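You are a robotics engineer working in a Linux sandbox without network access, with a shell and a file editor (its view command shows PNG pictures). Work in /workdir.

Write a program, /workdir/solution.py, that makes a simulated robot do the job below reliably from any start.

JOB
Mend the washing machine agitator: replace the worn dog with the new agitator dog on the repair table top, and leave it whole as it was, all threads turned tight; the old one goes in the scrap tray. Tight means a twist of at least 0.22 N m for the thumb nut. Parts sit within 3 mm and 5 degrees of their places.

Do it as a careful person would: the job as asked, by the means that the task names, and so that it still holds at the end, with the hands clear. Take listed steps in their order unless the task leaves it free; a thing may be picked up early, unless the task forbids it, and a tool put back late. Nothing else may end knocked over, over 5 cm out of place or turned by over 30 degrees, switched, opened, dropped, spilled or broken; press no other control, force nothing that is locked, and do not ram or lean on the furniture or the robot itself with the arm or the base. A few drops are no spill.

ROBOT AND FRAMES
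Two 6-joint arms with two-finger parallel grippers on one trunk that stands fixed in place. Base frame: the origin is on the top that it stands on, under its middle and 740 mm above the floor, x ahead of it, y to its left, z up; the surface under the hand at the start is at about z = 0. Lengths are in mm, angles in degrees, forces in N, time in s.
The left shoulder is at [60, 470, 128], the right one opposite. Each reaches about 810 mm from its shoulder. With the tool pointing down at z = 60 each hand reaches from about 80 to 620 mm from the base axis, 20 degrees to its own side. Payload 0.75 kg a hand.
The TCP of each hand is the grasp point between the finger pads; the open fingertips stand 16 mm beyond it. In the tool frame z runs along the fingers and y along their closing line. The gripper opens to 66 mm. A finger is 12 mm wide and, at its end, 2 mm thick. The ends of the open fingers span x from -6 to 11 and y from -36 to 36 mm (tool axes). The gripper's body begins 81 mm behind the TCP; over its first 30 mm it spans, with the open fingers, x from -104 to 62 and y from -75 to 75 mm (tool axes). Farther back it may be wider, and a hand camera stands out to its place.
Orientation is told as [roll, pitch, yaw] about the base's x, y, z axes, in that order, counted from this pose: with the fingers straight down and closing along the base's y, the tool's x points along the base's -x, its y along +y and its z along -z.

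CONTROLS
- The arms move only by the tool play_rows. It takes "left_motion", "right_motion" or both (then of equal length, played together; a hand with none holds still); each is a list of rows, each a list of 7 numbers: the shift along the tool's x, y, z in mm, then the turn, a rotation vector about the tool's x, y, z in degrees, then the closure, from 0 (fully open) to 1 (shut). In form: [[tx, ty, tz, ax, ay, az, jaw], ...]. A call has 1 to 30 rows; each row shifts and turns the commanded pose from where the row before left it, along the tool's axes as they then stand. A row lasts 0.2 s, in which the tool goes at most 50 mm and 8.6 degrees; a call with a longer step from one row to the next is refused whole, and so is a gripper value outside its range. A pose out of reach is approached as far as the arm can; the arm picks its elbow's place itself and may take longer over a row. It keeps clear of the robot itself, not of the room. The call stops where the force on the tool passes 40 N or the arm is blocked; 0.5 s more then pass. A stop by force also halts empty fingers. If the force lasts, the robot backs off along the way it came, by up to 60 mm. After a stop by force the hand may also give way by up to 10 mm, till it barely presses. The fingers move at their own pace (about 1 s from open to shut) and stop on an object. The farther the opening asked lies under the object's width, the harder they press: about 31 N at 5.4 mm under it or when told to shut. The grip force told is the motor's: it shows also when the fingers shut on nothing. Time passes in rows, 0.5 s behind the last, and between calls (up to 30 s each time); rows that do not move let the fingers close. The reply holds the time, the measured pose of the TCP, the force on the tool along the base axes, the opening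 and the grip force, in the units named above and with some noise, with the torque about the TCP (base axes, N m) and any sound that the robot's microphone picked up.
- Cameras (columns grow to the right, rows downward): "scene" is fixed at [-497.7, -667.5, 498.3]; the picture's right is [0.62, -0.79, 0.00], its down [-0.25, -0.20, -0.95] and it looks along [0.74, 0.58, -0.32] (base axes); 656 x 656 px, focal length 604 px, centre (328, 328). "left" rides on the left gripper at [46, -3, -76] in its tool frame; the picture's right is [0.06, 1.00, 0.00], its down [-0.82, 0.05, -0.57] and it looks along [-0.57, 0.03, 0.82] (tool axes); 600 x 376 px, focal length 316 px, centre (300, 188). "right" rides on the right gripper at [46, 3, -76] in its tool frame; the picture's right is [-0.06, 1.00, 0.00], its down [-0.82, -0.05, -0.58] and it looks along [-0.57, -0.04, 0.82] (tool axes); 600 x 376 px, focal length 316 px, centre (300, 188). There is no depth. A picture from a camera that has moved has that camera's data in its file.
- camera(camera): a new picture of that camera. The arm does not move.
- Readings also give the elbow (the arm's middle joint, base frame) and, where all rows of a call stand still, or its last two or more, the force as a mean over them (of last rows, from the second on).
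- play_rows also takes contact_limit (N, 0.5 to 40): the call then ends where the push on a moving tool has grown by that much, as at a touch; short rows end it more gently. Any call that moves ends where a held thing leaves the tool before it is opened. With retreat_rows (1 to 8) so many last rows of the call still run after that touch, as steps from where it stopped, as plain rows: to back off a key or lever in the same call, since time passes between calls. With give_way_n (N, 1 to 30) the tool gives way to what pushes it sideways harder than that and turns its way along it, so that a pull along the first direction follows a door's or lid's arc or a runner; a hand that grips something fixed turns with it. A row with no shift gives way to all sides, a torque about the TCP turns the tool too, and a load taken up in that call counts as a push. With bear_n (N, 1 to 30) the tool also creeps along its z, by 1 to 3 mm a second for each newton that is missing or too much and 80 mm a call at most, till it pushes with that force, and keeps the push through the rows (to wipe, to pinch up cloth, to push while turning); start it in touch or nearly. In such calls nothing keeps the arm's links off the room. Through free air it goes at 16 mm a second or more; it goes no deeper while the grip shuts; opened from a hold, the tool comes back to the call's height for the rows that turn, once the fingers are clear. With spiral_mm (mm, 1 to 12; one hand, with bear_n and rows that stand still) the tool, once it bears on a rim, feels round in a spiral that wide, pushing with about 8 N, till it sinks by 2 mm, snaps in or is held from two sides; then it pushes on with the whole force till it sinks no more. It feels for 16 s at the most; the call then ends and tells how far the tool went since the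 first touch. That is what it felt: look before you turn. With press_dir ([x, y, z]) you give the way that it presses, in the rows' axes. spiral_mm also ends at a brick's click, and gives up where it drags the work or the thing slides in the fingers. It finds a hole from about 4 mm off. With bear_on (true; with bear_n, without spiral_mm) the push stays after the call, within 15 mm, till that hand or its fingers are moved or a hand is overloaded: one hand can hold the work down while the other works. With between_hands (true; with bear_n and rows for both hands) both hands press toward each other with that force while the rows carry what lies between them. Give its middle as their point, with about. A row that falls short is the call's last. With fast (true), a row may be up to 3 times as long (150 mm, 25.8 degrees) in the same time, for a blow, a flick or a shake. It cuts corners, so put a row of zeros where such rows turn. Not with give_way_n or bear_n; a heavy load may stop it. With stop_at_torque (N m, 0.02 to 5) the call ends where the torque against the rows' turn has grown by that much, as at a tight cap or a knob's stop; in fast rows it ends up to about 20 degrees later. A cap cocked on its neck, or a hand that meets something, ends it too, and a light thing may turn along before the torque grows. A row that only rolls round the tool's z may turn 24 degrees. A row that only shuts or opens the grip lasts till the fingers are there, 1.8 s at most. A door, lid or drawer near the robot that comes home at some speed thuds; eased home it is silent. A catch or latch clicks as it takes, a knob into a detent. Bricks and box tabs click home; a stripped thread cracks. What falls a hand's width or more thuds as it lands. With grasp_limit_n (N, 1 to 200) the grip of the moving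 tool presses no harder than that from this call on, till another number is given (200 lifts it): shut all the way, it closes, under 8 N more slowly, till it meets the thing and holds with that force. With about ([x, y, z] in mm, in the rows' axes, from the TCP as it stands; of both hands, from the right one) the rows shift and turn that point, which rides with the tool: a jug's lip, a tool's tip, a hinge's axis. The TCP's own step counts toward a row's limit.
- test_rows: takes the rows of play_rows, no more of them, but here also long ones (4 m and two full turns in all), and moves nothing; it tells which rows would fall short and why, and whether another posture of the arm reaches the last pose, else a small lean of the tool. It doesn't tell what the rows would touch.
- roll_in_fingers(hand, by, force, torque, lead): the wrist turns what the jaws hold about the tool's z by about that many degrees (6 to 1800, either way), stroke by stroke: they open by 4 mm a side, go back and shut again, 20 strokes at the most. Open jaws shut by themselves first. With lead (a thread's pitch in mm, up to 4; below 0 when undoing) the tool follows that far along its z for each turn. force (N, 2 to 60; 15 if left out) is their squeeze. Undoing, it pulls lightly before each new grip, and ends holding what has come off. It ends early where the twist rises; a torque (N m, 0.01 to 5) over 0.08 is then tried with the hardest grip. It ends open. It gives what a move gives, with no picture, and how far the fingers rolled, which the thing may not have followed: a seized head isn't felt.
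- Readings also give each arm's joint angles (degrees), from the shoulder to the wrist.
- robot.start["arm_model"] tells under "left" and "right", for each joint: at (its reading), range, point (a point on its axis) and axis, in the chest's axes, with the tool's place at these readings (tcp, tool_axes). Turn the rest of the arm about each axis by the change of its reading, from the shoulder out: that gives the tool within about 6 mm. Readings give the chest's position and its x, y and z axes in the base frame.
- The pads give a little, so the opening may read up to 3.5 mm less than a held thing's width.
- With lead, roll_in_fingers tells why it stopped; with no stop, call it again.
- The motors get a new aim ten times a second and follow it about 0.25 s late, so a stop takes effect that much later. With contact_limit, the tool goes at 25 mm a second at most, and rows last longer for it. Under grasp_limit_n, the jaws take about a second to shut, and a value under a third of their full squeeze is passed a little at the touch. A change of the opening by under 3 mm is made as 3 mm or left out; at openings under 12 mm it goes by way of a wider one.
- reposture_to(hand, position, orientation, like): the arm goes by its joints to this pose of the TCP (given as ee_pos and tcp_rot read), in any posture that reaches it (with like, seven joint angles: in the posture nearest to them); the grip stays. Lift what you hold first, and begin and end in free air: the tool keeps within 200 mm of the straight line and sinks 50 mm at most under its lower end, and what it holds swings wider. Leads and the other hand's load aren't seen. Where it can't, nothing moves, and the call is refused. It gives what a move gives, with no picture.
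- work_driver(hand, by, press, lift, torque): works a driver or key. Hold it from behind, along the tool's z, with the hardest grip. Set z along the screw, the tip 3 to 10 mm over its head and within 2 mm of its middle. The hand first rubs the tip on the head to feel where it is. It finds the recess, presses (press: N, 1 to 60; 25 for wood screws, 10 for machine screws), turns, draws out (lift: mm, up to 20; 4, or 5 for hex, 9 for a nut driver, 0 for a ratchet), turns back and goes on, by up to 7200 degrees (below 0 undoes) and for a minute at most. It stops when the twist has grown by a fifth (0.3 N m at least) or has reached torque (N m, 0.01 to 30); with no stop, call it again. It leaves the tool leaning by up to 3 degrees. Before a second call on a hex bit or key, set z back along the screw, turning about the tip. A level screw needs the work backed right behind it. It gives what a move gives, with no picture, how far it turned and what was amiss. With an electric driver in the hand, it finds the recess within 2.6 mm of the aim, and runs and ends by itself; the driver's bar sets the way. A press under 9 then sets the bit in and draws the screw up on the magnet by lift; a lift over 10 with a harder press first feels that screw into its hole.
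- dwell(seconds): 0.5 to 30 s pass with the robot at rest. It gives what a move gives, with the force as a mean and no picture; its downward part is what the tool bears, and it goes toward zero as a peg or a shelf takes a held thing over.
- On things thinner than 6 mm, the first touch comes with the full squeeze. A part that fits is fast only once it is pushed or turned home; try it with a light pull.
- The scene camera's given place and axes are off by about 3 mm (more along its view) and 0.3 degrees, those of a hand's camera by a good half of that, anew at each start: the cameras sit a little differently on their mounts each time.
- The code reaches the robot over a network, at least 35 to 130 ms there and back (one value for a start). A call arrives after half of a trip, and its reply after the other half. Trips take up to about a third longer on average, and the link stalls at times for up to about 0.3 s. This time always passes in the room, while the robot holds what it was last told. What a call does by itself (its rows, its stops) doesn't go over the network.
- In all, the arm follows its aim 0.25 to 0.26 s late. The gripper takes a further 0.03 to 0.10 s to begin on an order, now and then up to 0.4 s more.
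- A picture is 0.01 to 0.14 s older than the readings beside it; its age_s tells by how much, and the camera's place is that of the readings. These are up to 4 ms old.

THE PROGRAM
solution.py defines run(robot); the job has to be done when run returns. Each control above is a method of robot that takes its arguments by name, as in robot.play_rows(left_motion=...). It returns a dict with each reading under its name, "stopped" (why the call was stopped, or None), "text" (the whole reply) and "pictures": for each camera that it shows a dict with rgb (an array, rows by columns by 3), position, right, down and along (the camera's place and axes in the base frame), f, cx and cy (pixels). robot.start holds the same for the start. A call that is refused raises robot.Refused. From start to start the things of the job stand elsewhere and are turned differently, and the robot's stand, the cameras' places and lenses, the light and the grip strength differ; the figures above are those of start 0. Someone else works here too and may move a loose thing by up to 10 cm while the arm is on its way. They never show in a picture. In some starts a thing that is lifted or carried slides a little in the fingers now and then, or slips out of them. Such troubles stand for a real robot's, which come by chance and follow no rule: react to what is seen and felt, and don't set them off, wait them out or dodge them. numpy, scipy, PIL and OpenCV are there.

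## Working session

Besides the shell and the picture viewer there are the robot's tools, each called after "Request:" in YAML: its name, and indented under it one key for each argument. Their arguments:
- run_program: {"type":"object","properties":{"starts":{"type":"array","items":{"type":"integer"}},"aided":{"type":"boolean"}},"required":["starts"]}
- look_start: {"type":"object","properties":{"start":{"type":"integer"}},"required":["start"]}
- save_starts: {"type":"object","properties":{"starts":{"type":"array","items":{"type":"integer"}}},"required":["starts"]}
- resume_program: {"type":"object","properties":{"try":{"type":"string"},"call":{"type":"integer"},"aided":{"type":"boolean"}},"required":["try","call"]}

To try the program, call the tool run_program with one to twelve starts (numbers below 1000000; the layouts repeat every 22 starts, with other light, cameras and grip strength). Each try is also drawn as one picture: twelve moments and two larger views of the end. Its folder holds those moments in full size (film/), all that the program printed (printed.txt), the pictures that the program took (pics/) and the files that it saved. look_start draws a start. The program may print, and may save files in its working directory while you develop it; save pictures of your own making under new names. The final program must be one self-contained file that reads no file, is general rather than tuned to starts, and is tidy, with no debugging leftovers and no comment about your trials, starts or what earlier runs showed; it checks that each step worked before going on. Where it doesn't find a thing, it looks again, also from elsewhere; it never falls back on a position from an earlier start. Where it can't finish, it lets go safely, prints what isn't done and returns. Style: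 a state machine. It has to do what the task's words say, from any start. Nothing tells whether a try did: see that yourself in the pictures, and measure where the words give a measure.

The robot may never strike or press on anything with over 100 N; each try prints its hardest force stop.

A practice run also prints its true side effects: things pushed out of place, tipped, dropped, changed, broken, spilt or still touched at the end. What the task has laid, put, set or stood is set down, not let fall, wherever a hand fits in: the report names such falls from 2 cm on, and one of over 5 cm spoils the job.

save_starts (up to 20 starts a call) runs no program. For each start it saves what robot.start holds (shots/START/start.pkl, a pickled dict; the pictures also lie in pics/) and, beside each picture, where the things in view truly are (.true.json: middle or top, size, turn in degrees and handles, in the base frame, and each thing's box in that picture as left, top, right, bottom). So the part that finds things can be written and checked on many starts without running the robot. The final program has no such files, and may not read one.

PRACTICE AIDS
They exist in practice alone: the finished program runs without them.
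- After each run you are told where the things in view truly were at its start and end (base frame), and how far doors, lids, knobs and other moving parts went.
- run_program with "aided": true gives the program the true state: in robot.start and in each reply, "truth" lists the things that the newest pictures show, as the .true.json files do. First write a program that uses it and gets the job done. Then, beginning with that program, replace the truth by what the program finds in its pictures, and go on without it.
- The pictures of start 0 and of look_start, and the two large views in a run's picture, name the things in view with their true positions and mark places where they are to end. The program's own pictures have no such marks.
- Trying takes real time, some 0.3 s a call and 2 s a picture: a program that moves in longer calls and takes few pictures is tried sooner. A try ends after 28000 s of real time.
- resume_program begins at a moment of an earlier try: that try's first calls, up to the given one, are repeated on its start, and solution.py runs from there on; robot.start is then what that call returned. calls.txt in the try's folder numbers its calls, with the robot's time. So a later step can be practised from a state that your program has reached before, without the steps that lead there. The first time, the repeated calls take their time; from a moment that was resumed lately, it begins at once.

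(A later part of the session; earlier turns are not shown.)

```bash
cd /workdir; ls runs/029_start0; cut -c1-190 runs/029_start0/out.txt | grep -v " fly " | sed -n 1,400p | grep -n "STATE\|!!" | head -50; tail -5 tmp/ps.txt
```

```text
calls.txt
film
film.png
fits
out.txt
pics
printed.txt
snap_0_CALIBRATE.pkl
snap_119_NUT_OFF.pkl
snap_47_SURVEY.pkl
snap_56_CUP_OFF.pkl
snap_85_SLIDE_OUT.pkl
solution.py
views.pkl
1:[0 t0 r0] STATE CALIBRATE cpu 0 mem 99
27:[47 t120 r219] STATE SURVEY cpu 11 mem 270
36:[56 t149 r292] STATE CUP_OFF cpu 35 mem 270
56:[85 t205 r382] STATE SLIDE_OUT cpu 36 mem 270
77:[119 t268 r505] STATE NUT_OFF cpu 40 mem 270
131:[199 t396 r920] !! While trying to unscrew the nut: the right arm was stopped: stopped in row 5 (right hand): the force on the tool passed its limit at 46 N (the readings are from after the 
135:[200 t397 r927] !! While trying to unscrew the nut: the right arm was stopped: stopped in row 3 (right hand): the force on the tool passed its limit at 53 N (the readings are from after the 
139:[201 t398 r933] !! While trying to unscrew the nut: the right arm was stopped: stopped in row 3 (right hand): the force on the tool passed its limit at 47 N (the readings are from after the 
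143:[202 t399 r940] !! While trying to unscrew the nut: the right arm was stopped: stopped in row 3 (right hand): the force on the tool passed its limit at 46 N (the readings are from after the 
147:[203 t400 r947] !! While trying to unscrew the nut: the right arm was stopped: stopped in row 3 (right hand): the force on the tool passed its limit at 47 N (the readings are from after the 
151:[204 t402 r954] !! While trying to unscrew the nut: the right arm was stopped: stopped in row 3 (right hand): the force on the tool passed its limit at 60 N (the readings are from after the 
155:[206 t408 r997] !! Not done: unscrew the nut; take off the retainer; take off the sleeve; put the worn dog in the scrap tray; set in the new dog; put on the sleeve; put on the retainer; scre
20:46:48 366 0.00
20:47:18 372 0.00
20:47:48 373 0.00
20:48:18 422 0.33
20:48:48 371 0.20
```

```bash
cd /workdir; cut -c1-200 runs/029_start0/out.txt | grep -v " fly " | sed -n 27,135p
```

```text
[47 t120 r219] STATE SURVEY cpu 11 mem 270
[47 t120 r219] survey 
[47 t120 r219]  locate leaflet
[50 t128 r233]   sight  leaflet (480.0,-260.0,0.0|-100.0,0.0) 117.0 -> True (512.3,-298.9,-0.8|-90.6,0.0) T(507,-301,0|-91,0) #20 e0.55 c0.67 all[0.55]
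[50 t128 r233]  locate scrap tray
[53 t137 r248]   sight  scrap tray (200.0,162.5,0.0|120.0,0.0) 44.5 -> True (193.0,165.8,-1.8|124.1,0.0) T(191,164,0|-56,0) #21 e0.70 c0.73 all[0.7]
[53 t137 r248]  locate new dog
[56 t149 r269]   sight  new dog (44.0,-168.0,0.0|-0.0,0.0) 18.0 -> True (39.4,-169.9,-0.9|15.4,0.0) T(39,-170,0|13,0) #22 e0.83 c0.52 all[0.83, 0.55, 0.59, 0.48]
[56 t149 r292]  workplace  -> right (232.1,-249.8,0.0|-0.0,0.0) sleeve(290.0,-475.0,0.0|-60.0,0.0) retainer(390.0,-600.0,0.0|-120.0,0.0) nut(190.0,-600.0,0.0|-120.0,0.0) cup(265.0,-600.0,0.0|180.0,0.0
[56 t149 r292] STATE CUP_OFF cpu 35 mem 270
[56 t149 r292] take_off cup
[56 t149 r292]  approach cup 
[57 t171 r312]   grip 54.0 -> 54.0 (108.7,-276.6,161.1|120.2,30.0)
[59 t174 r318]   sight  agitator (202.1,-99.8,0.0|-0.0,0.0) 10.0 -> True (202.1,-99.8,0.3|-0.0,0.0) T(199,-99,0|-104,0) #23 e0.97 c0.44 all[0.97]
[60 t176 r320]   settle (202.1,-99.8,260.3|90.0,0.0) 1.5 3.0 -> [ 1.34  0.64 -0.56  0.01 -0.05  0.02]
[64 t179 r324]   lower (202.1,-99.8,232.3|90.0,0.0) 7.0 -> -0.1 at (202.5,-98.4,232.2|89.9,0.1) F 3.0
[65 t179 r325]   sight  agitator (202.1,-99.8,0.3|-0.0,0.0) 10.0 -> True (201.9,-100.2,0.7|-0.0,0.0) T(199,-99,0|-104,0) #24 e0.88 c0.44 all[0.88]
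[66 t181 r327]   settle (201.9,-100.2,232.7|90.0,0.0) 0.7 -> [ 0.21  0.43 -0.77 -0.18  0.05 -0.1 ]
[67 t182 r331]   grip 0.0 -> 27.9 (201.0,-99.5,231.9|89.9,0.4)
[67 t182 r331]  lift right
[68 t184 r337]    >> heard: pop
[68 t184 r337]   pull 10.0 -> True F -4.0 (201.3,-98.8,239.0|90.0,0.7)
[71 t187 r345]   behold cup change [-1.64 -0.94  0.4   0.3  -0.87  0.  ] hold [-1.14 -0.94 70.5 ] (201.5,-99.2,221.2|-0.1,0.5) T(200,-100,221|-104,1) #25 e0.93 c0.67 all[0.93]
[71 t187 r345]  set_down right (265.0,-600.0,0.0|-120.0,0.0)
[74 t194 r360]   behold cup change [-0.23 -0.07  0.2   0.08 -0.1   0.  ] hold [-1.36 -1.01 70.7 ] (267.6,-600.5,34.3|-119.9,0.3) T(264,-600,35|136,0) #26 e0.94 c0.68 all[0.94]
[81 t201 r374]   lower (265.1,-599.4,60.7|-30.0,1.0) 3.0 -> 8.9 at (265.7,-599.9,69.6|-30.1,0.9) F 15.0
[81 t201 r374]   release right
[83 t203 r378]    grip 54.0 -> 54.0 (265.8,-599.8,69.8|-30.0,1.0)
[85 t205 r382]   sight  cup (265.6,-600.5,-1.1|-120.1,0.0) 10.0 -> True (265.7,-599.9,-1.0|-120.1,0.0) T(262,-600,0|135,0) #27 e0.94 c0.82 all[0.94]
[85 t205 r382] STATE SLIDE_OUT cpu 36 mem 270
[85 t205 r382] slide_out 
[85 t205 r382]  slide nut (232.1,-249.8,0.0|-0.0,0.0)
[85 t205 r382]   approach nut 
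[86 t206 r384]    grip 48.0 -> 48.1 (266.5,-600.0,105.0|-30.2,1.1)
[89 t213 r396]    sight  agitator (201.9,-100.2,0.7|-0.0,0.0) 10.0 -> True (201.9,-99.9,-0.6|-0.0,0.0) T(200,-99,0|-104,0) #28 e0.80 c0.29 all[0.8]
[90 t215 r398]    settle (203.0,-101.1,223.2|135.0,10.0) 1.5 3.0 -> [-0.73 -1.23  0.18 -0.26  0.34  0.28]
[95 t219 r405]    lower (203.0,-101.1,195.2|135.0,10.0) 7.0 -> 0.2 at (203.0,-102.0,195.5|135.0,10.0) F 2.0
[96 t219 r407]    sight  agitator (201.9,-99.9,-0.6|-0.0,0.0) 10.0 -> True (202.1,-100.0,-0.5|-0.0,0.0) T(200,-99,0|-104,0) #29 e0.79 c0.12 all[0.79]
[97 t221 r409]    settle (203.2,-101.1,195.3|135.0,10.0) 0.7 -> [ 0.07  0.08 -0.25  0.49 -0.18 -0.1 ]
[98 t222 r412]    grip 0.0 -> 32.9 (202.5,-101.7,195.3|135.0,10.1)
[101 t228 r438]   release right
[103 t230 r443]    grip 48.0 -> 47.9 (231.9,-251.7,194.4|135.8,11.0)
[105 t232 r447]   sight  agitator (231.6,-250.2,-0.5|-0.0,0.0) 10.0 -> True (231.2,-249.7,-1.4|-0.0,0.0) T(229,-249,0|-104,0) #30 e0.76 c0.23 all[0.76]
[106 t233 r449]  grip 66.0 -> 65.7 (232.8,-252.6,241.6|136.0,10.9)
[108 t237 r455]  add   -> True right (232.0,-250.0,0.0|-0.0,0.0) T(229,-249,0|-104,0) #31 e0.78 c0.71 all[0.78, 0.78] [ 0.58 -0.02  0.2  -0.92 -1.09 -1.5   2.37 -0.3  -3.83]
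[110 t243 r466]  add   -> True right (232.0,-250.2,0.0|-0.0,0.0) T(229,-249,0|-104,0) #32 e0.78 c0.76 all[0.69, 0.78] [ 0.58 -0.02  0.18 -0.93 -1.06 -1.5   2.39 -0.29 -3.94]
[113 t254 r482]  add   -> True right (232.0,-250.2,0.0|-0.0,0.0) T(229,-249,0|-104,0) #33 e0.77 c0.53 all[0.77, 0.77] [ 0.59  0.01  0.13 -0.94 -1.03 -1.49  2.33 -0.28 -4.01]
[115 t259 r490]  add   -> True right (232.1,-250.1,0.0|-0.0,0.0) T(229,-249,0|-104,0) #34 e0.84 c0.54 all[0.84, 0.84] [ 0.61  0.04  0.08 -0.96 -1.   -1.48  2.26 -0.22 -4.12]
[117 t264 r498]  add   -> True right (232.2,-250.1,0.0|-0.0,0.0) T(229,-249,0|-104,0) #35 e0.85 c0.58 all[0.85, 0.85] [ 0.61  0.08  0.04 -0.96 -0.98 -1.5   2.25 -0.23 -4.26]
[119 t268 r505]  add   -> True right (232.3,-250.0,0.0|-0.0,0.0) T(229,-249,0|-104,0) #36 e0.86 c0.57 all[0.86, 0.86] [ 0.6   0.09  0.02 -0.96 -0.97 -1.49  2.21 -0.21 -4.28]
[119 t268 r505] STATE NUT_OFF cpu 40 mem 270
[119 t268 r505] unscrew 
[119 t268 r505]  approach nut 
[120 t270 r507]   grip 48.0 -> 47.9 (231.8,-249.1,286.3|-84.9,0.1)
[122 t272 r511]   sight  agitator (232.3,-250.0,0.0|-0.0,0.0) 10.0 -> True (232.0,-250.4,-0.3|-0.0,0.0) T(229,-249,0|-104,0) #37 e0.86 c0.62 all[0.86]
[123 t273 r513]   settle (232.0,-250.4,223.7|-95.0,0.0) 1.5 3.0 -> [-0.8  -0.08  0.77 -0.17  0.06 -0.1 ]
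[128 t277 r520]   lower (232.0,-250.4,195.7|-95.0,0.0) 7.0 -> 0.6 at (232.4,-249.5,196.3|-95.0,0.3) F 2.3
[129 t277 r521]   sight  agitator (232.0,-250.4,-0.3|-0.0,0.0) 10.0 -> True (232.0,-249.7,0.1|-0.0,0.0) T(229,-249,0|-104,0) #38 e0.82 c0.55 all[0.82]
[129 t277 r521]   settle (232.0,-249.7,196.1|-95.0,0.0) 0.7 -> [ 0.4   0.27  0.17  0.31 -0.1   0.  ]
[130 t279 r524]   grip 0.0 -> 32.5 (231.6,-249.3,195.4|-94.9,0.3)
[132 t283 r547]  turn_nut right -298.3 4.0 -> False j6 -150 tq -0.08 F 8.6 (232.2,-249.1,196.0|-157.0,0.7) seat 177.0
[134 t285 r554]  grip 48.0 -> 48.1 (231.8,-248.8,196.1|-157.0,0.9)
[136 t289 r561]  sight  agitator (232.0,-249.7,0.1|-0.0,0.0) 10.0 -> True (232.5,-249.5,-0.1|-0.0,0.0) T(229,-249,0|-104,0) #39 e0.83 c0.52 all[0.83]
[136 t289 r561]  gauge  nut -> 1.25 seat 177.0 T(229,-249,177|-169,0) #39 e0.73 c1.00 all[0.73]
[138 t292 r565]  settle (232.5,-249.5,198.2|-96.1,0.0) 0.7 -> [-0.19 -0.45  0.17  0.35 -0.   -0.01]
[139 t293 r570]  grip 0.0 -> 31.9 (231.8,-250.0,198.4|-96.0,0.2)
[141 t297 r594]  turn_nut right -299.4 0.0 -> False j6 -149 tq -0.08 F -2.9 (231.2,-249.8,199.2|-157.1,0.2) seat 179.3
[143 t300 r603]  grip 48.0 -> 47.9 (231.7,-250.2,199.3|-156.9,0.1)
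[145 t303 r609]  sight  agitator (232.5,-249.5,-0.1|-0.0,0.0) 10.0 -> True (232.8,-249.9,-0.3|-0.0,0.0) T(229,-249,0|-104,0) #40 e0.82 c0.57 all[0.82]
[145 t303 r609]  gauge  nut -> -0.5 seat 179.3 T(229,-249,178|129,0) #40 e0.65 c0.99 all[0.65]
[148 t308 r616]  settle (232.8,-249.9,198.5|-96.0,0.0) 0.7 -> [-0.02  0.48  0.44 -0.33  0.19 -0.1 ]
[149 t309 r620]  grip 0.0 -> 31.9 (232.1,-249.7,198.9|-96.1,0.6)
[151 t313 r642]  turn_nut right -299.5 0.0 -> False j6 -149 tq -0.11 F -2.4 (231.4,-249.8,200.2|-157.2,0.8) seat 179.9
[153 t315 r648]  grip 48.0 -> 47.9 (231.7,-249.5,200.3|-157.0,0.7)
[155 t319 r654]  sight  agitator (232.8,-249.9,-0.3|-0.0,0.0) 10.0 -> True (232.6,-250.8,-0.0|-0.0,0.0) T(229,-250,0|-103,0) #41 e0.84 c0.53 all[0.84]
[155 t319 r654]  gauge  nut -> 0.0 seat 179.9 T(229,-250,179|68,0) #41 e0.63 c1.00 all[0.63]
[158 t323 r661]  settle (232.6,-250.8,199.8|-95.8,0.0) 0.7 -> [ 0.05  0.19  0.62 -0.35  0.19  0.32]
[159 t325 r665]  grip 0.0 -> 31.9 (231.9,-250.8,200.4|-95.4,0.6)
[161 t329 r682]  turn_nut right -298.9 0.0 -> False j6 -149 tq -0.11 F -0.9 (230.8,-250.9,201.4|-156.8,0.8) seat 180.9
[163 t331 r688]  grip 48.0 -> 47.9 (231.6,-251.5,201.7|-156.6,0.8)
[165 t334 r695]  sight  agitator (232.6,-250.8,-0.0|-0.0,0.0) 10.0 -> True (232.7,-251.4,-0.1|-0.0,0.0) T(229,-251,0|-103,0) #42 e0.86 c0.57 all[0.86]
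[165 t334 r695]  gauge  nut -> -0.25 seat 180.9 T(229,-251,180|7,0) #42 e0.66 c0.99 all[0.66]
[167 t338 r699]  settle (232.7,-251.4,200.6|-95.5,0.0) 0.7 -> [-0.68 -0.03 -0.49 -0.51 -0.3   0.12]
[168 t339 r703]  grip 0.0 -> 31.9 (231.6,-251.7,200.2|-95.4,0.6)
[170 t343 r723]  turn_nut right -299.2 0.0 -> False j6 -149 tq -0.09 F -0.8 (230.3,-251.4,201.1|-156.7,0.6) seat 181.7
[172 t345 r729]  grip 48.0 -> 47.9 (230.2,-251.3,201.1|-156.5,0.5)
[174 t349 r736]  sight  agitator (232.7,-251.4,-0.1|-0.0,0.0) 10.0 -> True (232.3,-251.4,0.0|-0.0,0.0) T(229,-251,0|-103,0) #43 e0.82 c0.55 all[0.82]
[174 t349 r736]  gauge  nut -> 0.25 seat 181.7 T(229,-251,181|-53,0) #43 e0.66 c1.00 all[0.66]
[178 t354 r744]  settle (232.3,-251.4,201.9|-95.7,0.0) 0.7 -> [ 0.64 -0.28 -0.01  0.14  0.12  0.11]
[179 t356 r748]  grip 0.0 -> 31.9 (231.9,-251.2,201.9|-95.6,0.5)
[181 t360 r766]  turn_nut right -298.5 0.0 -> False j6 -149 tq -0.06 F -2.8 (231.8,-251.2,202.7|-158.2,0.6) seat 183.0
[181 t360 r766]  lift right
[183 t363 r778]   pull 7.0 -> False F 3.2 (228.9,-253.9,202.7|-158.3,1.5)
[185 t365 r785]  grip 48.0 -> 47.9 (229.1,-254.3,202.7|-158.3,1.5)
[187 t369 r792]  sight  agitator (232.3,-251.4,0.0|-0.0,0.0) 10.0 -> True (229.2,-254.5,-0.3|-0.0,0.0) T(226,-254,0|-103,0) #44 e0.84 c0.47 all[0.84]
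[187 t369 r792]  gauge  nut -> -0.25 seat 183.0 T(226,-254,182|-115,0) #44 e0.63 c0.99 all[0.63]
[189 t372 r796]  settle (229.2,-254.5,202.4|-96.5,0.0) 0.7 -> [ 0.52 -0.    0.91  0.19  0.32 -0.13]
[190 t373 r800]  grip 0.0 -> 31.9 (228.6,-254.4,203.4|-96.6,0.4)
[192 t377 r819]  turn_nut right -299.8 0.0 -> False j6 -149 tq -0.09 F -4.0 (227.8,-254.5,204.2|-158.1,0.5) seat 183.8
[192 t377 r819]  lift right
[193 t379 r824]   pull 7.0 -> True F -16.5 (225.3,-257.2,207.9|-158.1,1.5)
[196 t382 r838]   behold nut change [-0.66 -0.39 -1.56 -0.21  0.28 -0.  ] hold [-0.7  -0.39 19.43] (225.1,-257.2,218.8|-61.8,1.4) T(224,-257,217|-177,0) #45 e0.84 c0.37 all[0.84]
[196 t382 r838]  set_down right (165.0,-600.0,0.0|-60.0,0.0)
[199 t396 r920]    >> stopped in row 5 (right hand): the force on the tool passed its limit at 46 N (the readings are from after the stop); the commanded pose is now the measured one
[199 t396 r920] !! While trying to unscrew the nut: the right arm was stopped: stopped in row 5 (right hand): the force on the tool passed its limit at 46 N (the readings are from after the stop); the
[199 t396 r920] recover 
[199 t396 r920]  set_down right (165.0,-600.0,0.0|-60.0,0.0)
[200 t397 r927]    >> stopped in row 3 (right hand): the force on the tool passed its limit at 53 N (the readings are from after the stop); the commanded pose is now the measured one
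[200 t397 r927] !! While trying to unscrew the nut: the right arm was stopped: stopped in row 3 (right hand): the force on the tool passed its limit at 53 N (the readings are from after the stop); the
```

View /workdir/runs/029_start0/film.png

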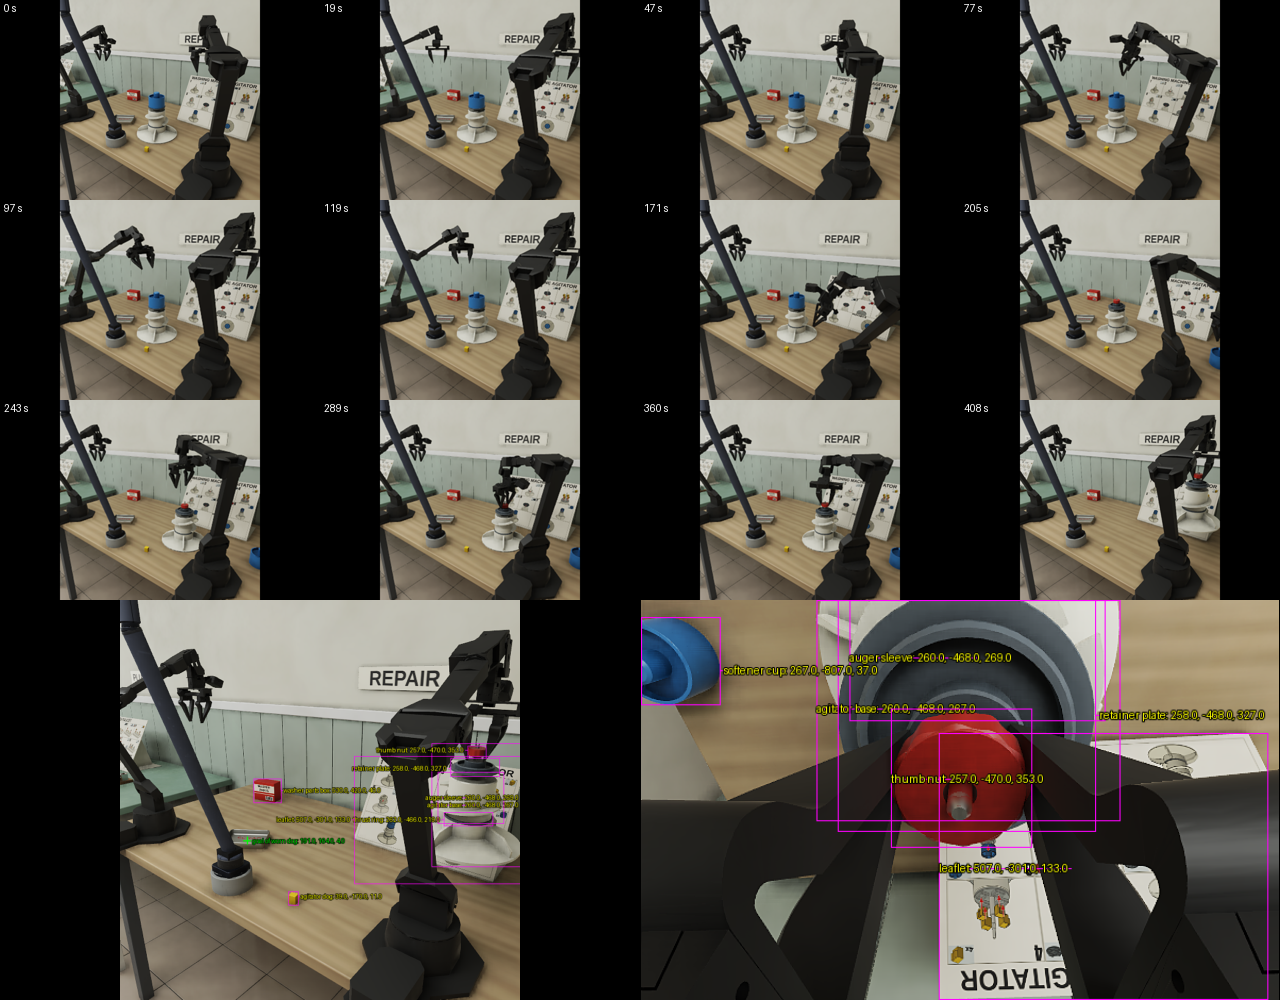

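```bash
cd /workdir; for s in 9 10 13 17 21 2; do echo == $s; grep -h "pull\|press_cup\|heard" runs/029_start$s/out.txt | cut -c1-120 | sed 's/  */ /g' | tr '\n' ';' | fold -w 4000; echo; done
```

```text
== 9
[66 t163 r296] >> heard: pop;[66 t163 r296] pull 10.0 -> True F -4.3 (199.5,-118.9,238.9|119.7,14.9);[179 t330 r715] pull 7.0 -> False F -2.5 (209.2,-197.6,204.2|-145.2,1.4);[191 t348 r768] pull 7.0 -> False F 1.8 (207.0,-200.9,205.3|-146.1,2.0);[203 t367 r813] pull 7.0 -> True F -3.5 (207.7,-200.3,214.1|-145.7,0.1);[234 t406 r896] pull 7.0 -> True F -3.8 (208.4,-200.1,187.2|90.0,0.3);[265 t444 r976] pull 7.0 -> True F -3.7 (208.2,-200.5,165.9|89.8,0.6);[303 t498 r1068] pull 7.0 -> True F -3.8 (181.1,-198.8,143.3|-3.7,0.3);[354 t574 r1192] pull 7.0 -> True F -3.7 (220.4,1.5,28.3|-29.5,0.4);[394 t624 r1281] pull 7.0 -> True F -4.1 (198.1,-363.0,31.4|35.5,0.1);[445 t691 r1408] pull 7.0 -> True F -4.2 (238.7,-597.5,104.5|-29.8,0.6);[508 t765 r1568] pull 7.0 -> True F -4.2 (414.3,-102.9,28.4|89.6,0.2);[561 t825 r1703] pull 7.0 -> True F -3.4 (260.9,-449.1,29.3|29.1,0.4);[690 t1032 r2217] pull 10.0 -> True F -4.2 (364.6,0.6,78.4|60.0,0.5);[709 t1054 r2256] >> heard: snap;[709 t1054 r2256] press_cup right -> F 17.6 (207.3,-202.2,162.6|0.2,1.8);
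== 10
[69 t158 r296] >> heard: pop;[69 t158 r296] pull 10.0 -> True F -4.2 (209.6,226.3,240.4|-89.9,0.2);[162 t301 r660] pull 7.0 -> False F 6.6 (206.9,229.0,203.4|86.8,1.0);[176 t322 r714] pull 7.0 -> False F 2.9 (205.1,231.7,204.2|86.9,1.0);[188 t339 r762] pull 7.0 -> True F -4.1 (204.7,232.5,213.2|87.1,0.4);[219 t378 r842] pull 7.0 -> True F -3.9 (204.2,230.7,185.7|-120.0,0.2);[251 t417 r923] pull 7.0 -> True F -4.8 (204.5,231.3,166.0|-60.4,0.3);[289 t466 r1023] pull 7.0 -> True F -4.0 (180.5,215.3,142.7|35.9,0.4);[326 t517 r1108] pull 7.0 -> True F -4.4 (173.9,-54.8,29.0|144.4,14.9);[362 t562 r1178] pull 7.0 -> True F -3.6 (313.0,50.1,28.7|1.0,0.1);[401 t612 r1275] pull 7.0 -> True F -5.0 (412.0,350.5,101.9|-0.2,0.5);[457 t673 r1409] pull 7.0 -> True F -3.7 (462.6,524.4,28.6|-59.8,0.3);[509 t731 r1539] pull 7.0 -> True F -4.6 (234.7,399.3,27.7|59.8,0.4);[644 t937 r2071] pull 10.0 -> True F -4.9 (513.6,424.3,78.8|0.6,0.7);[666 t962 r2130] >> heard: snap;[666 t962 r2130] press_cup left -> F 16.1 (203.1,235.6,162.5|-1.1,0.9);
== 13
[68 t167 r301] >> heard: pop;[69 t169 r308] pull 10.0 -> True F -3.4 (136.6,-220.0,240.1|149.4,14.8);[187 t352 r764] pull 7.0 -> False F 2.4 (171.4,-270.8,204.0|-149.5,1.3);[198 t369 r809] pull 7.0 -> True F -3.4 (171.0,-271.1,212.4|-149.3,0.4);[230 t410 r893] pull 7.0 -> True F -4.9 (170.6,-270.4,186.9|29.8,0.4);[263 t450 r977] pull 7.0 -> True F -5.0 (171.3,-271.1,166.0|60.3,0.4);[299 t500 r1073] pull 7.0 -> True F -3.8 (145.4,-257.5,143.4|-29.4,0.3);[336 t547 r1149] pull 7.0 -> True F -3.8 (236.4,-416.0,31.2|12.5,0.3);[376 t602 r1246] pull 7.0 -> True F -5.1 (214.6,-602.4,105.6|-60.0,0.1);[436 t672 r1393] pull 7.0 -> True F -4.5 (365.4,-98.5,28.2|30.0,0.3);[483 t723 r1510] pull 7.0 -> True F -3.9 (264.9,-124.1,27.7|59.7,0.5);[616 t934 r2130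] pull 10.0 -> True F -3.3 (466.7,-72.5,82.0|29.7,0.5);[634 t957 r2180] >> heard: snap;[639 t961 r2194] press_cup right -> F 29.2 (166.8,-275.2,161.3|1.6,2.5);
== 17
[69 t152 r277] >> heard: pop;[69 t152 r277] pull 10.0 -> True F -4.6 (87.4,199.6,240.1|29.5,29.4);[183 t325 r705] pull 7.0 -> False F 4.2 (193.2,243.1,203.4|89.4,1.2);[194 t341 r754] pull 7.0 -> False F 1.8 (190.5,248.5,204.0|88.9,1.6);[204 t356 r796] pull 7.0 -> True F -3.1 (189.1,250.1,214.1|89.5,0.2);[237 t399 r888] pull 7.0 -> True F -4.3 (189.6,248.7,186.0|-59.9,0.3);[268 t437 r983] pull 7.0 -> True F -5.0 (190.1,250.3,165.7|-59.8,0.6);[302 t480 r1062] pull 7.0 -> True F -3.8 (162.2,251.8,143.5|-2.8,0.4);[337 t528 r1139] pull 7.0 -> True F -3.9 (176.8,-131.5,30.5|124.0,14.9);[374 t575 r1219] pull 7.0 -> True F -3.3 (222.2,-49.8,32.1|-121.5,0.3);[409 t620 r1311] pull 7.0 -> True F -4.9 (386.9,376.6,106.1|-0.1,0.2);[462 t676 r1438] pull 7.0 -> True F -3.6 (515.3,250.3,33.5|-0.2,0.7);[513 t734 r1562] pull 7.0 -> True F -3.3 (363.4,523.5,31.4|149.8,0.6);[643 t946 r2117] pull 10.0 -> True F -4.5 (490.2,523.1,84.7|-90.1,0.3);[664 t970 r2171] >> heard: snap;[664 t970 r2171] press_cup left -> F 15.4 (188.1,249.9,161.8|-0.7,1.6);
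== 21
[68 t151 r286] >> heard: pop;[69 t152 r291] pull 10.0 -> True F -3.7 (42.3,-244.9,238.8|150.4,29.9);[188 t333 r738] pull 7.0 -> False F -0.8 (206.3,-160.6,203.8|-143.9,0.9);[201 t352 r790] pull 7.0 -> False F 5.0 (204.4,-164.7,205.3|-144.4,1.0);[212 t369 r836] pull 7.0 -> True F -2.9 (202.8,-167.8,212.6|-143.7,1.2);[242 t406 r914] pull 7.0 -> True F -3.8 (205.4,-166.9,186.5|0.2,0.4);[273 t442 r996] pull 7.0 -> True F -3.9 (205.2,-168.2,166.1|90.1,0.2);[306 t487 r1084] pull 7.0 -> True F -3.2 (177.7,-172.3,143.0|3.6,0.1);[339 t532 r1158] pull 7.0 -> True F -3.0 (209.8,4.0,29.4|59.9,0.5);[380 t585 r1249] pull 7.0 -> True F -4.1 (222.6,-333.6,32.1|12.5,0.5);[417 t633 r1345] pull 7.0 -> True F -4.3 (242.5,-601.6,105.2|-60.1,0.4);[474 t697 r1486] pull 7.0 -> True F -5.5 (263.7,-451.9,31.9|59.4,0.3);[524 t754 r1611] pull 7.0 -> True F -3.0 (115.6,-304.5,29.7|-150.3,0.5);[673 t1003 r2213] pull 10.0 -> True F -4.3 (360.7,43.3,79.2|-60.0,0.4);[709 t1048 r2283] pull 10.0 -> True F -4.0 (362.4,-3.6,87.8|59.9,0.2);[731 t1073 r2329] >> heard: snap;[731 t1073 r2329] press_cup right -> F 16.0 (198.7,-177.9,162.2|4.4,2.6);
== 2
[69 t152 r272] >> heard: pop;[69 t152 r272] pull 10.0 -> True F -4.2 (84.3,-258.4,242.5|149.9,15.1);[192 t334 r717] pull 7.0 -> False F -2.6 (171.3,-270.5,205.7|-147.4,1.0);[202 t349 r759] pull 7.0 -> True F -3.7 (171.4,-270.6,214.0|-147.5,0.3);[235 t393 r848] pull 7.0 -> True F -3.6 (172.3,-269.8,186.8|59.8,0.2);[265 t430 r925] pull 7.0 -> True F -4.1 (171.9,-270.3,166.4|60.0,0.6);[318 t511 r1062] pull 7.0 -> True F -2.7 (143.9,-270.9,142.4|-1.1,0.5);[353 t560 r1137] pull 7.0 -> True F -4.7 (264.4,49.7,29.8|60.5,30.2);[395 t615 r1234] pull 7.0 -> True F -3.8 (243.8,25.0,29.5|60.3,30.0);
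```

```bash
cd /workdir; cut -c1-200 runs/029_start6/out.txt | grep -v " fly " | sed -n '/STATE CUP_OFF/,$p' | head -50
```

```text
[56 t144 r256] STATE CUP_OFF cpu 19 mem 270
[56 t144 r256] take_off cup
[56 t144 r256]  approach cup 
[57 t150 r263]   grip 54.0 -> 54.0 (258.0,469.9,357.3|-0.1,0.2)
[60 t159 r276]   sight  agitator (251.5,17.5,0.0|-0.0,0.0) 10.0 -> True (251.8,16.4,0.3|-0.0,0.0) T(249,17,0|-87,0) #23 e0.96 c0.28 all[0.96]
[61 t161 r278]   settle (251.8,18.7,260.0|-90.0,15.0) 1.5 3.0 -> [ 0.17  0.11  0.77  0.15 -0.17  0.2 ]
[66 t165 r284]   lower (251.8,18.7,232.0|-90.0,15.0) 7.0 -> 0.1 at (252.2,20.2,232.2|-90.0,14.9) F 2.7
[67 t165 r285]   sight  agitator (251.8,16.4,0.3|-0.0,0.0) 10.0 -> True (250.8,16.9,1.0|-0.0,0.0) T(249,17,0|-87,0) #24 e0.85 c0.32 all[0.85]
[72 t172 r295]   settle (250.8,19.2,232.7|-90.0,15.0) 0.7 -> [-0.78  0.56  0.61 -0.18  0.66 -0.05]
[73 t173 r298]   grip 0.0 -> 28.7 (250.9,18.0,233.9|-90.1,15.7)
[73 t173 r298]  lift left
[74 t175 r305]    >> heard: pop
[75 t176 r309]   pull 10.0 -> False F 5.0 (251.0,19.2,235.1|-90.1,15.7)
[75 t176 r309] !! While trying to take off the cup: the cup is stuck.
[75 t176 r309] recover 
[75 t176 r309]  release left
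[77 t178 r315]   grip 54.0 -> 53.8 (251.5,19.1,235.1|-90.1,15.9)
[79 t182 r320]  grip 65.8 -> 65.7 (251.0,21.4,294.0|-90.1,15.6)
[79 t182 r320]  locate agitator
[81 t188 r329]   sight  agitator (250.8,16.9,1.0|-0.0,0.0) 67.0 -> False (250.8,16.9,1.0|-0.0,0.0) T(249,17,0|-87,0) #25 e0.44 c-0.51 all[0.44]
[84 t196 r342]   sight  agitator (-20.0,80.0,0.0|-0.0,0.0) 67.0 -> False (250.8,16.9,1.0|-0.0,0.0) T(249,17,0|-87,0) #26 e0.21 c-0.49 all[0.21]
[87 t207 r360]   sight  agitator (-20.0,80.0,0.0|-0.0,0.0) 67.0 -> False (250.8,16.9,1.0|-0.0,0.0) T(249,17,0|-87,0) #27 e0.14 c0.33 all[0.14]
[90 t217 r377]   sight  agitator (-60.0,100.0,0.0|-0.0,0.0) 67.0 -> False (250.8,16.9,1.0|-0.0,0.0) T(249,17,0|-87,0) #28 e0.21 c-0.14 all[0.21]
[93 t225 r391]   sight  agitator (-60.0,100.0,0.0|-0.0,0.0) 67.0 -> False (250.8,16.9,1.0|-0.0,0.0) T(249,17,0|-87,0) #29 e0.20 c-0.22 all[0.2]
[96 t236 r407]   sight  agitator (-20.0,120.0,0.0|-0.0,0.0) 67.0 -> False (250.8,16.9,1.0|-0.0,0.0) T(249,17,0|-87,0) #30 e0.22 c0.30 all[0.22]
[99 t245 r420]   sight  agitator (-60.0,220.0,0.0|-0.0,0.0) 67.0 -> False (250.8,16.9,1.0|-0.0,0.0) T(249,17,0|-87,0) #31 e0.15 c0.18 all[0.15]
[102 t254 r434]   sight  agitator (-60.0,220.0,0.0|-0.0,0.0) 67.0 -> False (250.8,16.9,1.0|-0.0,0.0) T(249,17,0|-87,0) #32 e0.24 c-0.19 all[0.24]
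[104 t258 r441]   sight  agitator (260.0,-20.0,0.0|-0.0,0.0) 67.0 -> False (250.8,16.9,1.0|-0.0,0.0) T(249,17,0|-87,0) #33 e0.48 c-0.03 all[0.48]
[106 t264 r451]   sight  agitator (260.0,-20.0,0.0|-0.0,0.0) 67.0 -> False (250.8,16.9,1.0|-0.0,0.0) T(249,17,0|-87,0) #34 e0.41 c-0.55 all[0.41]
[109 t275 r468]   sight  agitator (-60.0,-140.0,0.0|-0.0,0.0) 67.0 -> False (250.8,16.9,1.0|-0.0,0.0) T(249,17,0|-87,0) #35 e0.32 c-0.23 all[0.32]
[112 t286 r484]   sight  agitator (-60.0,-60.0,0.0|-0.0,0.0) 67.0 -> False (250.8,16.9,1.0|-0.0,0.0) T(249,17,0|-87,0) #36 e0.08 c-0.23 all[0.08]
[115 t297 r501]   sight  agitator (-60.0,-60.0,0.0|-0.0,0.0) 67.0 -> False (250.8,16.9,1.0|-0.0,0.0) T(249,17,0|-87,0) #37 e0.23 c-0.38 all[0.23]
[119 t311 r521]   sight  agitator (240.0,20.0,0.0|-0.0,0.0) 67.0 -> False (250.8,16.9,1.0|-0.0,0.0) T(249,17,0|-87,0) #38 e0.19 c-0.08 all[0.19]
[119 t311 r522] !! While trying to take off the cup: the agitator cannot be found.
[119 t311 r522] recover 
[119 t311 r522]  locate agitator
[122 t322 r538]   sight  agitator (250.8,16.9,1.0|-0.0,0.0) 67.0 -> False (250.8,16.9,1.0|-0.0,0.0) T(249,17,0|-87,0) #39 e0.46 c-0.51 all[0.46]
[125 t329 r550]   sight  agitator (-20.0,80.0,0.0|-0.0,0.0) 67.0 -> False (250.8,16.9,1.0|-0.0,0.0) T(249,17,0|-87,0) #40 e0.21 c-0.49 all[0.21]
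[128 t340 r566]   sight  agitator (-20.0,80.0,0.0|-0.0,0.0) 67.0 -> False (250.8,16.9,1.0|-0.0,0.0) T(249,17,0|-87,0) #41 e0.14 c0.39 all[0.14]
[131 t351 r582]   sight  agitator (-60.0,100.0,0.0|-0.0,0.0) 67.0 -> False (250.8,16.9,1.0|-0.0,0.0) T(249,17,0|-87,0) #42 e0.19 c-0.13 all[0.19]
[134 t359 r596]   sight  agitator (-60.0,100.0,0.0|-0.0,0.0) 67.0 -> False (250.8,16.9,1.0|-0.0,0.0) T(249,17,0|-87,0) #43 e0.22 c-0.21 all[0.22]
[142 t382 r632]   sight  agitator (-60.0,60.0,0.0|-0.0,0.0) 67.0 -> False (250.8,16.9,1.0|-0.0,0.0) T(249,17,0|-87,0) #46 e0.11 c0.28 all[0.11]
[145 t391 r647]   sight  agitator (-60.0,240.0,0.0|-0.0,0.0) 67.0 -> False (250.8,16.9,1.0|-0.0,0.0) T(249,17,0|-87,0) #47 e0.16 c0.19 all[0.16]
[148 t400 r661]   sight  agitator (-60.0,240.0,0.0|-0.0,0.0) 67.0 -> False (250.8,16.9,1.0|-0.0,0.0) T(249,17,0|-87,0) #48 e0.21 c-0.33 all[0.21]
[150 t406 r672]   sight  agitator (-60.0,60.0,0.0|-0.0,0.0) 67.0 -> False (250.8,16.9,1.0|-0.0,0.0) T(249,17,0|-87,0) #49 e0.16 c-0.19 all[0.16]
[153 t418 r690]   sight  agitator (-60.0,200.0,0.0|-0.0,0.0) 67.0 -> False (250.8,16.9,1.0|-0.0,0.0) T(249,17,0|-87,0) #50 e0.10 c-0.25 all[0.1]
[155 t421 r695]   sight  agitator (-60.0,200.0,0.0|-0.0,0.0) 67.0 -> False (250.8,16.9,1.0|-0.0,0.0) T(249,17,0|-87,0) #51 e0.11 c0.14 all[0.11]
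[157 t428 r707]   sight  agitator (-60.0,280.0,0.0|-0.0,0.0) 67.0 -> False (250.8,16.9,1.0|-0.0,0.0) T(249,17,0|-87,0) #52 e0.18 c0.25 all[0.18]
[157 t428 r707] !! While trying to take off the cup: the agitator cannot be found.
[157 t428 r707] recover 
```

```bash
cd /workdir; cat tmp/g.py; python3 tmp/g.py 029_start6 3 0.4 025 033 034 038 039 026 && echo ok
```

```text
import sys,cv2,numpy as np,glob
run=sys.argv[1]; cols=int(sys.argv[2]); sc=float(sys.argv[3])
ims=[]
for n in sys.argv[4:]:
    for f in sorted(glob.glob(f'/workdir/runs/{run}/fits/{n}*')): ims.append(cv2.resize(cv2.imread(f),None,fx=sc,fy=sc,interpolation=cv2.INTER_AREA))
while len(ims)%cols: ims.append(ims[0]*0)
cv2.imwrite('/workdir/tmp/m.png',np.vstack([np.hstack(ims[i:i+cols]) for i in range(0,len(ims),cols)]))
ok
```

View /workdir/tmp/m.png

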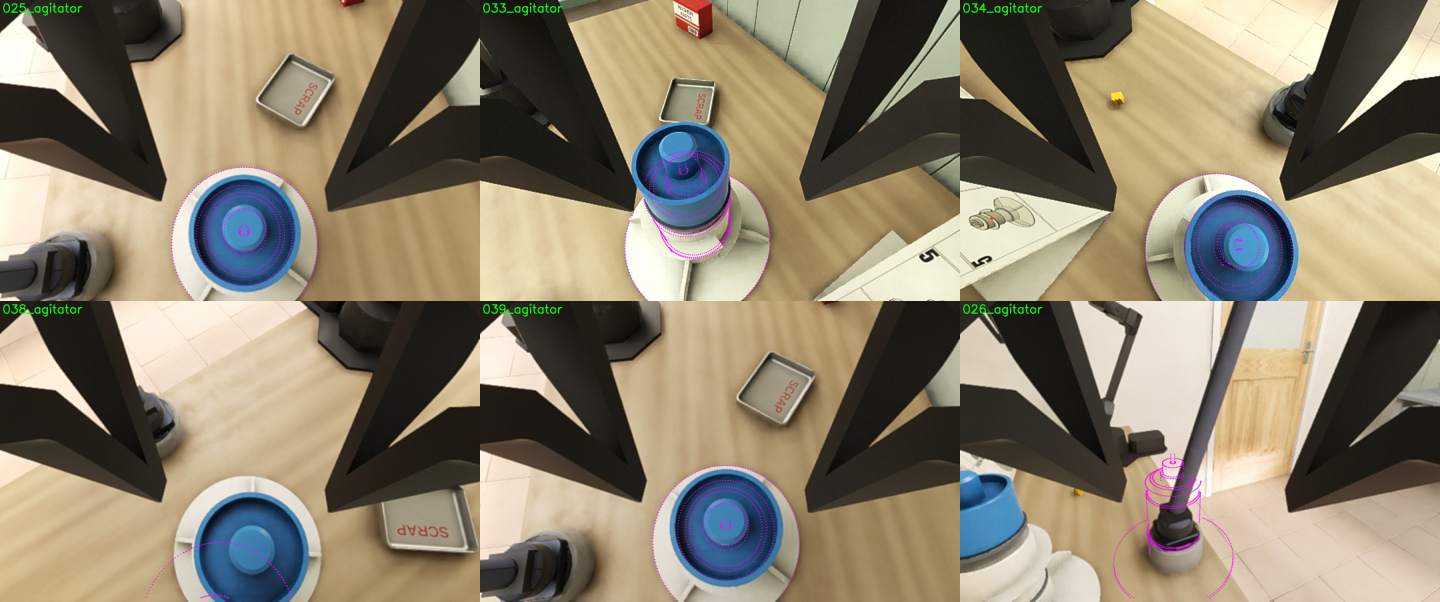

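```bash
cd /workdir; cut -c1-200 runs/029_start2/out.txt | grep -v " fly \|settle\|grip " | sed -n '/STATE DOG_OUT/,$p' | head -70
```

```text
[282 t451 r974] STATE DOG_OUT cpu 26 mem 261
[282 t451 r974] scrap_dog 
[285 t455 r981]  sight  agitator (172.0,-272.1,1.1|-180.0,0.0) 6.0 -> True (172.4,-271.3,0.5|179.0,0.0) T(175,-268,0|-90,0) #59 e0.65 c0.23 all[0.65]
[285 t455 r981]  gauge  worn dog -> None seat 112.0 T(147,-268,112|180,0) #59 e0.78 c-0.28 all[0.78]
[285 t455 r981] !! While trying to put the worn dog in the scrap tray: the agitator does not show its worn dog.
[285 t455 r981] recover 
[286 t457 r983]  locate agitator
[288 t462 r991]   sight  agitator (172.4,-271.3,0.5|179.0,0.0) 67.0 -> True (171.6,-272.7,0.5|179.5,0.0) T(175,-268,0|-90,0) #60 e0.65 c0.41 all[0.65]
[288 t462 r991] STATE DOG_OUT cpu 27 mem 261
[288 t462 r991] scrap_dog 
[291 t467 r1000]  sight  agitator (173.1,-271.2,0.5|179.5,0.0) 6.0 -> True (172.5,-271.1,0.3|178.9,0.0) T(175,-268,0|-90,0) #61 e0.68 c0.32 all[0.68]
[291 t467 r1000]  gauge  worn dog -> None seat 112.0 T(147,-268,112|180,0) #61 e0.76 c-0.21 all[0.76]
[291 t467 r1000] !! While trying to put the worn dog in the scrap tray: the agitator does not show its worn dog.
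[291 t467 r1000] recover 
[292 t469 r1002]  locate agitator
[294 t474 r1009]   sight  agitator (172.5,-271.1,0.3|178.9,0.0) 67.0 -> True (171.5,-272.5,0.5|179.4,0.0) T(175,-268,0|-90,0) #62 e0.62 c0.47 all[0.62]
[294 t474 r1009] STATE DOG_OUT cpu 28 mem 261
[294 t474 r1009] scrap_dog 
[297 t479 r1018]  sight  agitator (171.5,-271.0,0.5|179.4,0.0) 6.0 -> True (172.3,-271.4,0.2|178.9,0.0) T(175,-268,0|-90,0) #63 e0.66 c0.31 all[0.66]
[297 t479 r1018]  gauge  worn dog -> None seat 112.0 T(147,-268,112|180,0) #63 e0.73 c-0.26 all[0.73]
[297 t479 r1018] !! While trying to put the worn dog in the scrap tray: the agitator does not show its worn dog.
[297 t479 r1018] recover 
[298 t481 r1020]  locate agitator
[300 t486 r1026]   sight  agitator (172.3,-271.4,0.2|178.9,0.0) 67.0 -> True (171.5,-272.7,0.5|179.3,0.0) T(175,-268,0|-90,0) #64 e0.62 c0.48 all[0.62]
[300 t486 r1026] STATE DOG_OUT cpu 29 mem 261
[300 t486 r1026] scrap_dog 
[303 t492 r1034]  sight  agitator (173.0,-271.2,0.5|179.3,0.0) 6.0 -> True (172.3,-271.1,0.1|179.1,0.0) T(175,-268,0|-90,0) #65 e0.63 c0.31 all[0.63]
[303 t492 r1034]  gauge  worn dog -> 0.5 seat 112.0 T(147,-268,112|180,0) #65 e0.80 c-0.19 all[0.8]
[303 t492 r1034]  approach worn dog 
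[306 t497 r1042]   sight  agitator (172.3,-271.1,0.1|179.1,0.0) 10.0 -> True (172.8,-271.5,-0.2|179.0,0.0) T(175,-268,0|-90,0) #66 e0.67 c0.48 all[0.67]
[313 t505 r1052]   lower (145.4,-271.1,136.8|-1.0,0.0) 7.0 -> 0.9 at (144.6,-272.7,137.6|-1.0,0.3) F 2.2
[314 t505 r1053]   sight  agitator (172.8,-271.5,-0.2|179.0,0.0) 10.0 -> True (172.6,-270.1,0.2|179.1,0.0) T(175,-268,0|-90,0) #67 e0.62 c0.28 all[0.62]
[317 t510 r1059]  lift right
[318 t511 r1062]   pull 7.0 -> True F -2.7 (143.9,-270.9,142.4|-1.1,0.5)
[321 t515 r1070]   behold worn dog change [ 1.36 -0.83 -1.1   0.03  0.75 -0.15] hold [ 0.35 -0.83 23.44] (143.1,-270.4,220.6|179.0,1.1) T(145,-267,219|180,0) #68 e0.81 c0.20 all[0.81]
[321 t515 r1070]  set_down right (265.0,45.0,0.0|-120.0,0.0)
[323 t519 r1078]   behold worn dog change [-0.27 -0.75  0.54  0.02 -0.12 -0.37] hold [ 0.08 -1.58 23.98] (266.4,44.3,34.6|-119.5,0.4) T(266,47,34|-119,1) #69 e0.67 c0.33 all[0.67]
[330 t526 r1090]   lower (263.6,45.6,14.0|59.5,0.6) 3.0 -> 9.8 at (263.6,46.0,23.8|59.5,0.9) F 10.1
[330 t526 r1090]   release right
[334 t530 r1097]   sight  worn dog (265.1,45.5,-0.2|-120.0,0.0) 10.0 -> True (265.0,45.3,-1.5|-121.2,0.0) T(265,48,0|-120,0) #70 e0.75 c0.56 all[0.75, 0.36, 0.7, 0.47]
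[334 t530 r1097]  approach worn dog 
[339 t544 r1114]   sight  worn dog (265.0,45.3,-1.5|-121.2,0.0) 10.0 -> True (263.0,45.8,-2.0|-122.5,0.0) T(265,48,0|-120,0) #71 e0.79 c0.60 all[0.79, 0.51, 0.53, 0.38]
[345 t550 r1122]   lower (265.4,49.6,21.8|57.5,30.0) 7.0 -> 2.1 at (266.2,48.0,23.9|57.7,30.3) F 1.7
[346 t550 r1124]   sight  worn dog (263.0,45.8,-2.0|-122.5,0.0) 10.0 -> True (262.3,45.9,-0.7|-120.0,0.0) T(265,48,0|-120,0) #72 e0.74 c-0.06 all[0.74, 0.44, 0.55, 0.43]
[352 t559 r1135]  lift left
[353 t560 r1137]   pull 7.0 -> True F -4.7 (264.4,49.7,29.8|60.5,30.2)
[356 t563 r1144]   behold worn dog change [ 0.25 -0.45 -0.74  0.11 -0.26  0.07] hold [-8.05 -0.45 21.76] (262.6,45.9,35.4|-119.7,0.5) T(265,48,35|-120,0) #73 e0.76 c0.01 all[0.76]
[358 t566 r1149]  sight  scrap tray (125.5,0.6,-3.0|86.5,0.0) 10.0 -> True (125.7,1.1,-1.4|86.8,0.0) T(129,3,0|-93,0) #74 e0.59 c0.36 all[0.59]
[358 t566 r1149]  set_down left (125.7,1.1,2.6|-153.2,0.0)
[360 t567 r1153]   behold worn dog change [ 0.  0.  0.  0. -0. -0.] hold [-8.05 -0.45 21.76] (123.5,2.5,37.9|-153.4,0.1) T(126,4,37|-153,0) #75 e0.79 c-0.33 all[0.79]
[360 t567 r1153] !! While trying to put the worn dog in the scrap tray: the worn dog lies askew in the fingers.
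[360 t567 r1153] recover 
[360 t567 r1153]  set_down left (215.0,25.0,0.0|180.0,0.0)
[362 t570 r1158]   behold worn dog change [ 0.  0.  0.  0. -0. -0.] hold [-8.05 -0.45 21.76] (213.8,25.0,34.4|-180.0,0.3) T(217,28,34|-180,0) #76 e0.76 c-0.44 all[0.76]
[362 t570 r1158] !! While trying to put the worn dog in the scrap tray: the worn dog lies askew in the fingers.
[362 t570 r1158] recover 
[363 t571 r1161]  set_down left (240.0,25.0,0.0|-120.0,0.0)
[365 t574 r1168]   behold worn dog change [ 0.27 -0.1  -0.55  0.13 -0.35  0.19] hold [-7.78 -0.55 21.21] (237.8,24.5,35.9|-120.4,0.6) T(240,26,35|-120,0) #77 e0.82 c-0.09 all[0.82]
[372 t581 r1181]   lower (241.7,28.8,12.2|60.1,30.6) 3.0 -> 10.6 at (242.4,26.4,22.9|60.1,31.2) F 8.9
[372 t581 r1181]   release left
[376 t585 r1190]   sight  worn dog (240.8,22.4,0.7|-120.0,0.0) 10.0 -> True (240.4,21.5,0.0|-121.1,0.0) T(244,23,0|-120,0) #78 e0.78 c0.71 all[0.78, 0.56, 0.55, 0.45]
[377 t587 r1192]  locate worn dog
[380 t594 r1203]   sight  worn dog (240.4,21.5,0.0|-121.1,0.0) 18.0 -> True (241.4,21.1,-0.6|-119.9,0.0) T(244,23,0|-120,0) #79 e0.80 c0.57 all[0.8, 0.54, 0.65, 0.54]
[380 t594 r1203] STATE DOG_OUT cpu 34 mem 261
[380 t594 r1203] scrap_dog 
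[380 t594 r1203]  approach worn dog 
[384 t603 r1215]   sight  worn dog (241.4,21.1,-0.6|-119.9,0.0) 10.0 -> True (240.4,21.7,-1.1|-120.8,0.0) T(244,23,0|-120,0) #80 e0.72 c0.70 all[0.72, 0.49, 0.47, 0.43]
[391 t610 r1226]   lower (242.7,25.6,22.6|59.2,30.0) 7.0 -> 0.1 at (242.6,25.4,22.8|59.4,30.2) F 3.0
[392 t610 r1227]   sight  worn dog (240.4,21.7,-1.1|-120.8,0.0) 10.0 -> True (240.4,21.3,-0.8|-119.0,0.0) T(244,23,0|-120,0) #81 e0.68 c-0.01 all[0.68, 0.46, 0.54, 0.48]
[394 t613 r1231]  lift left
```

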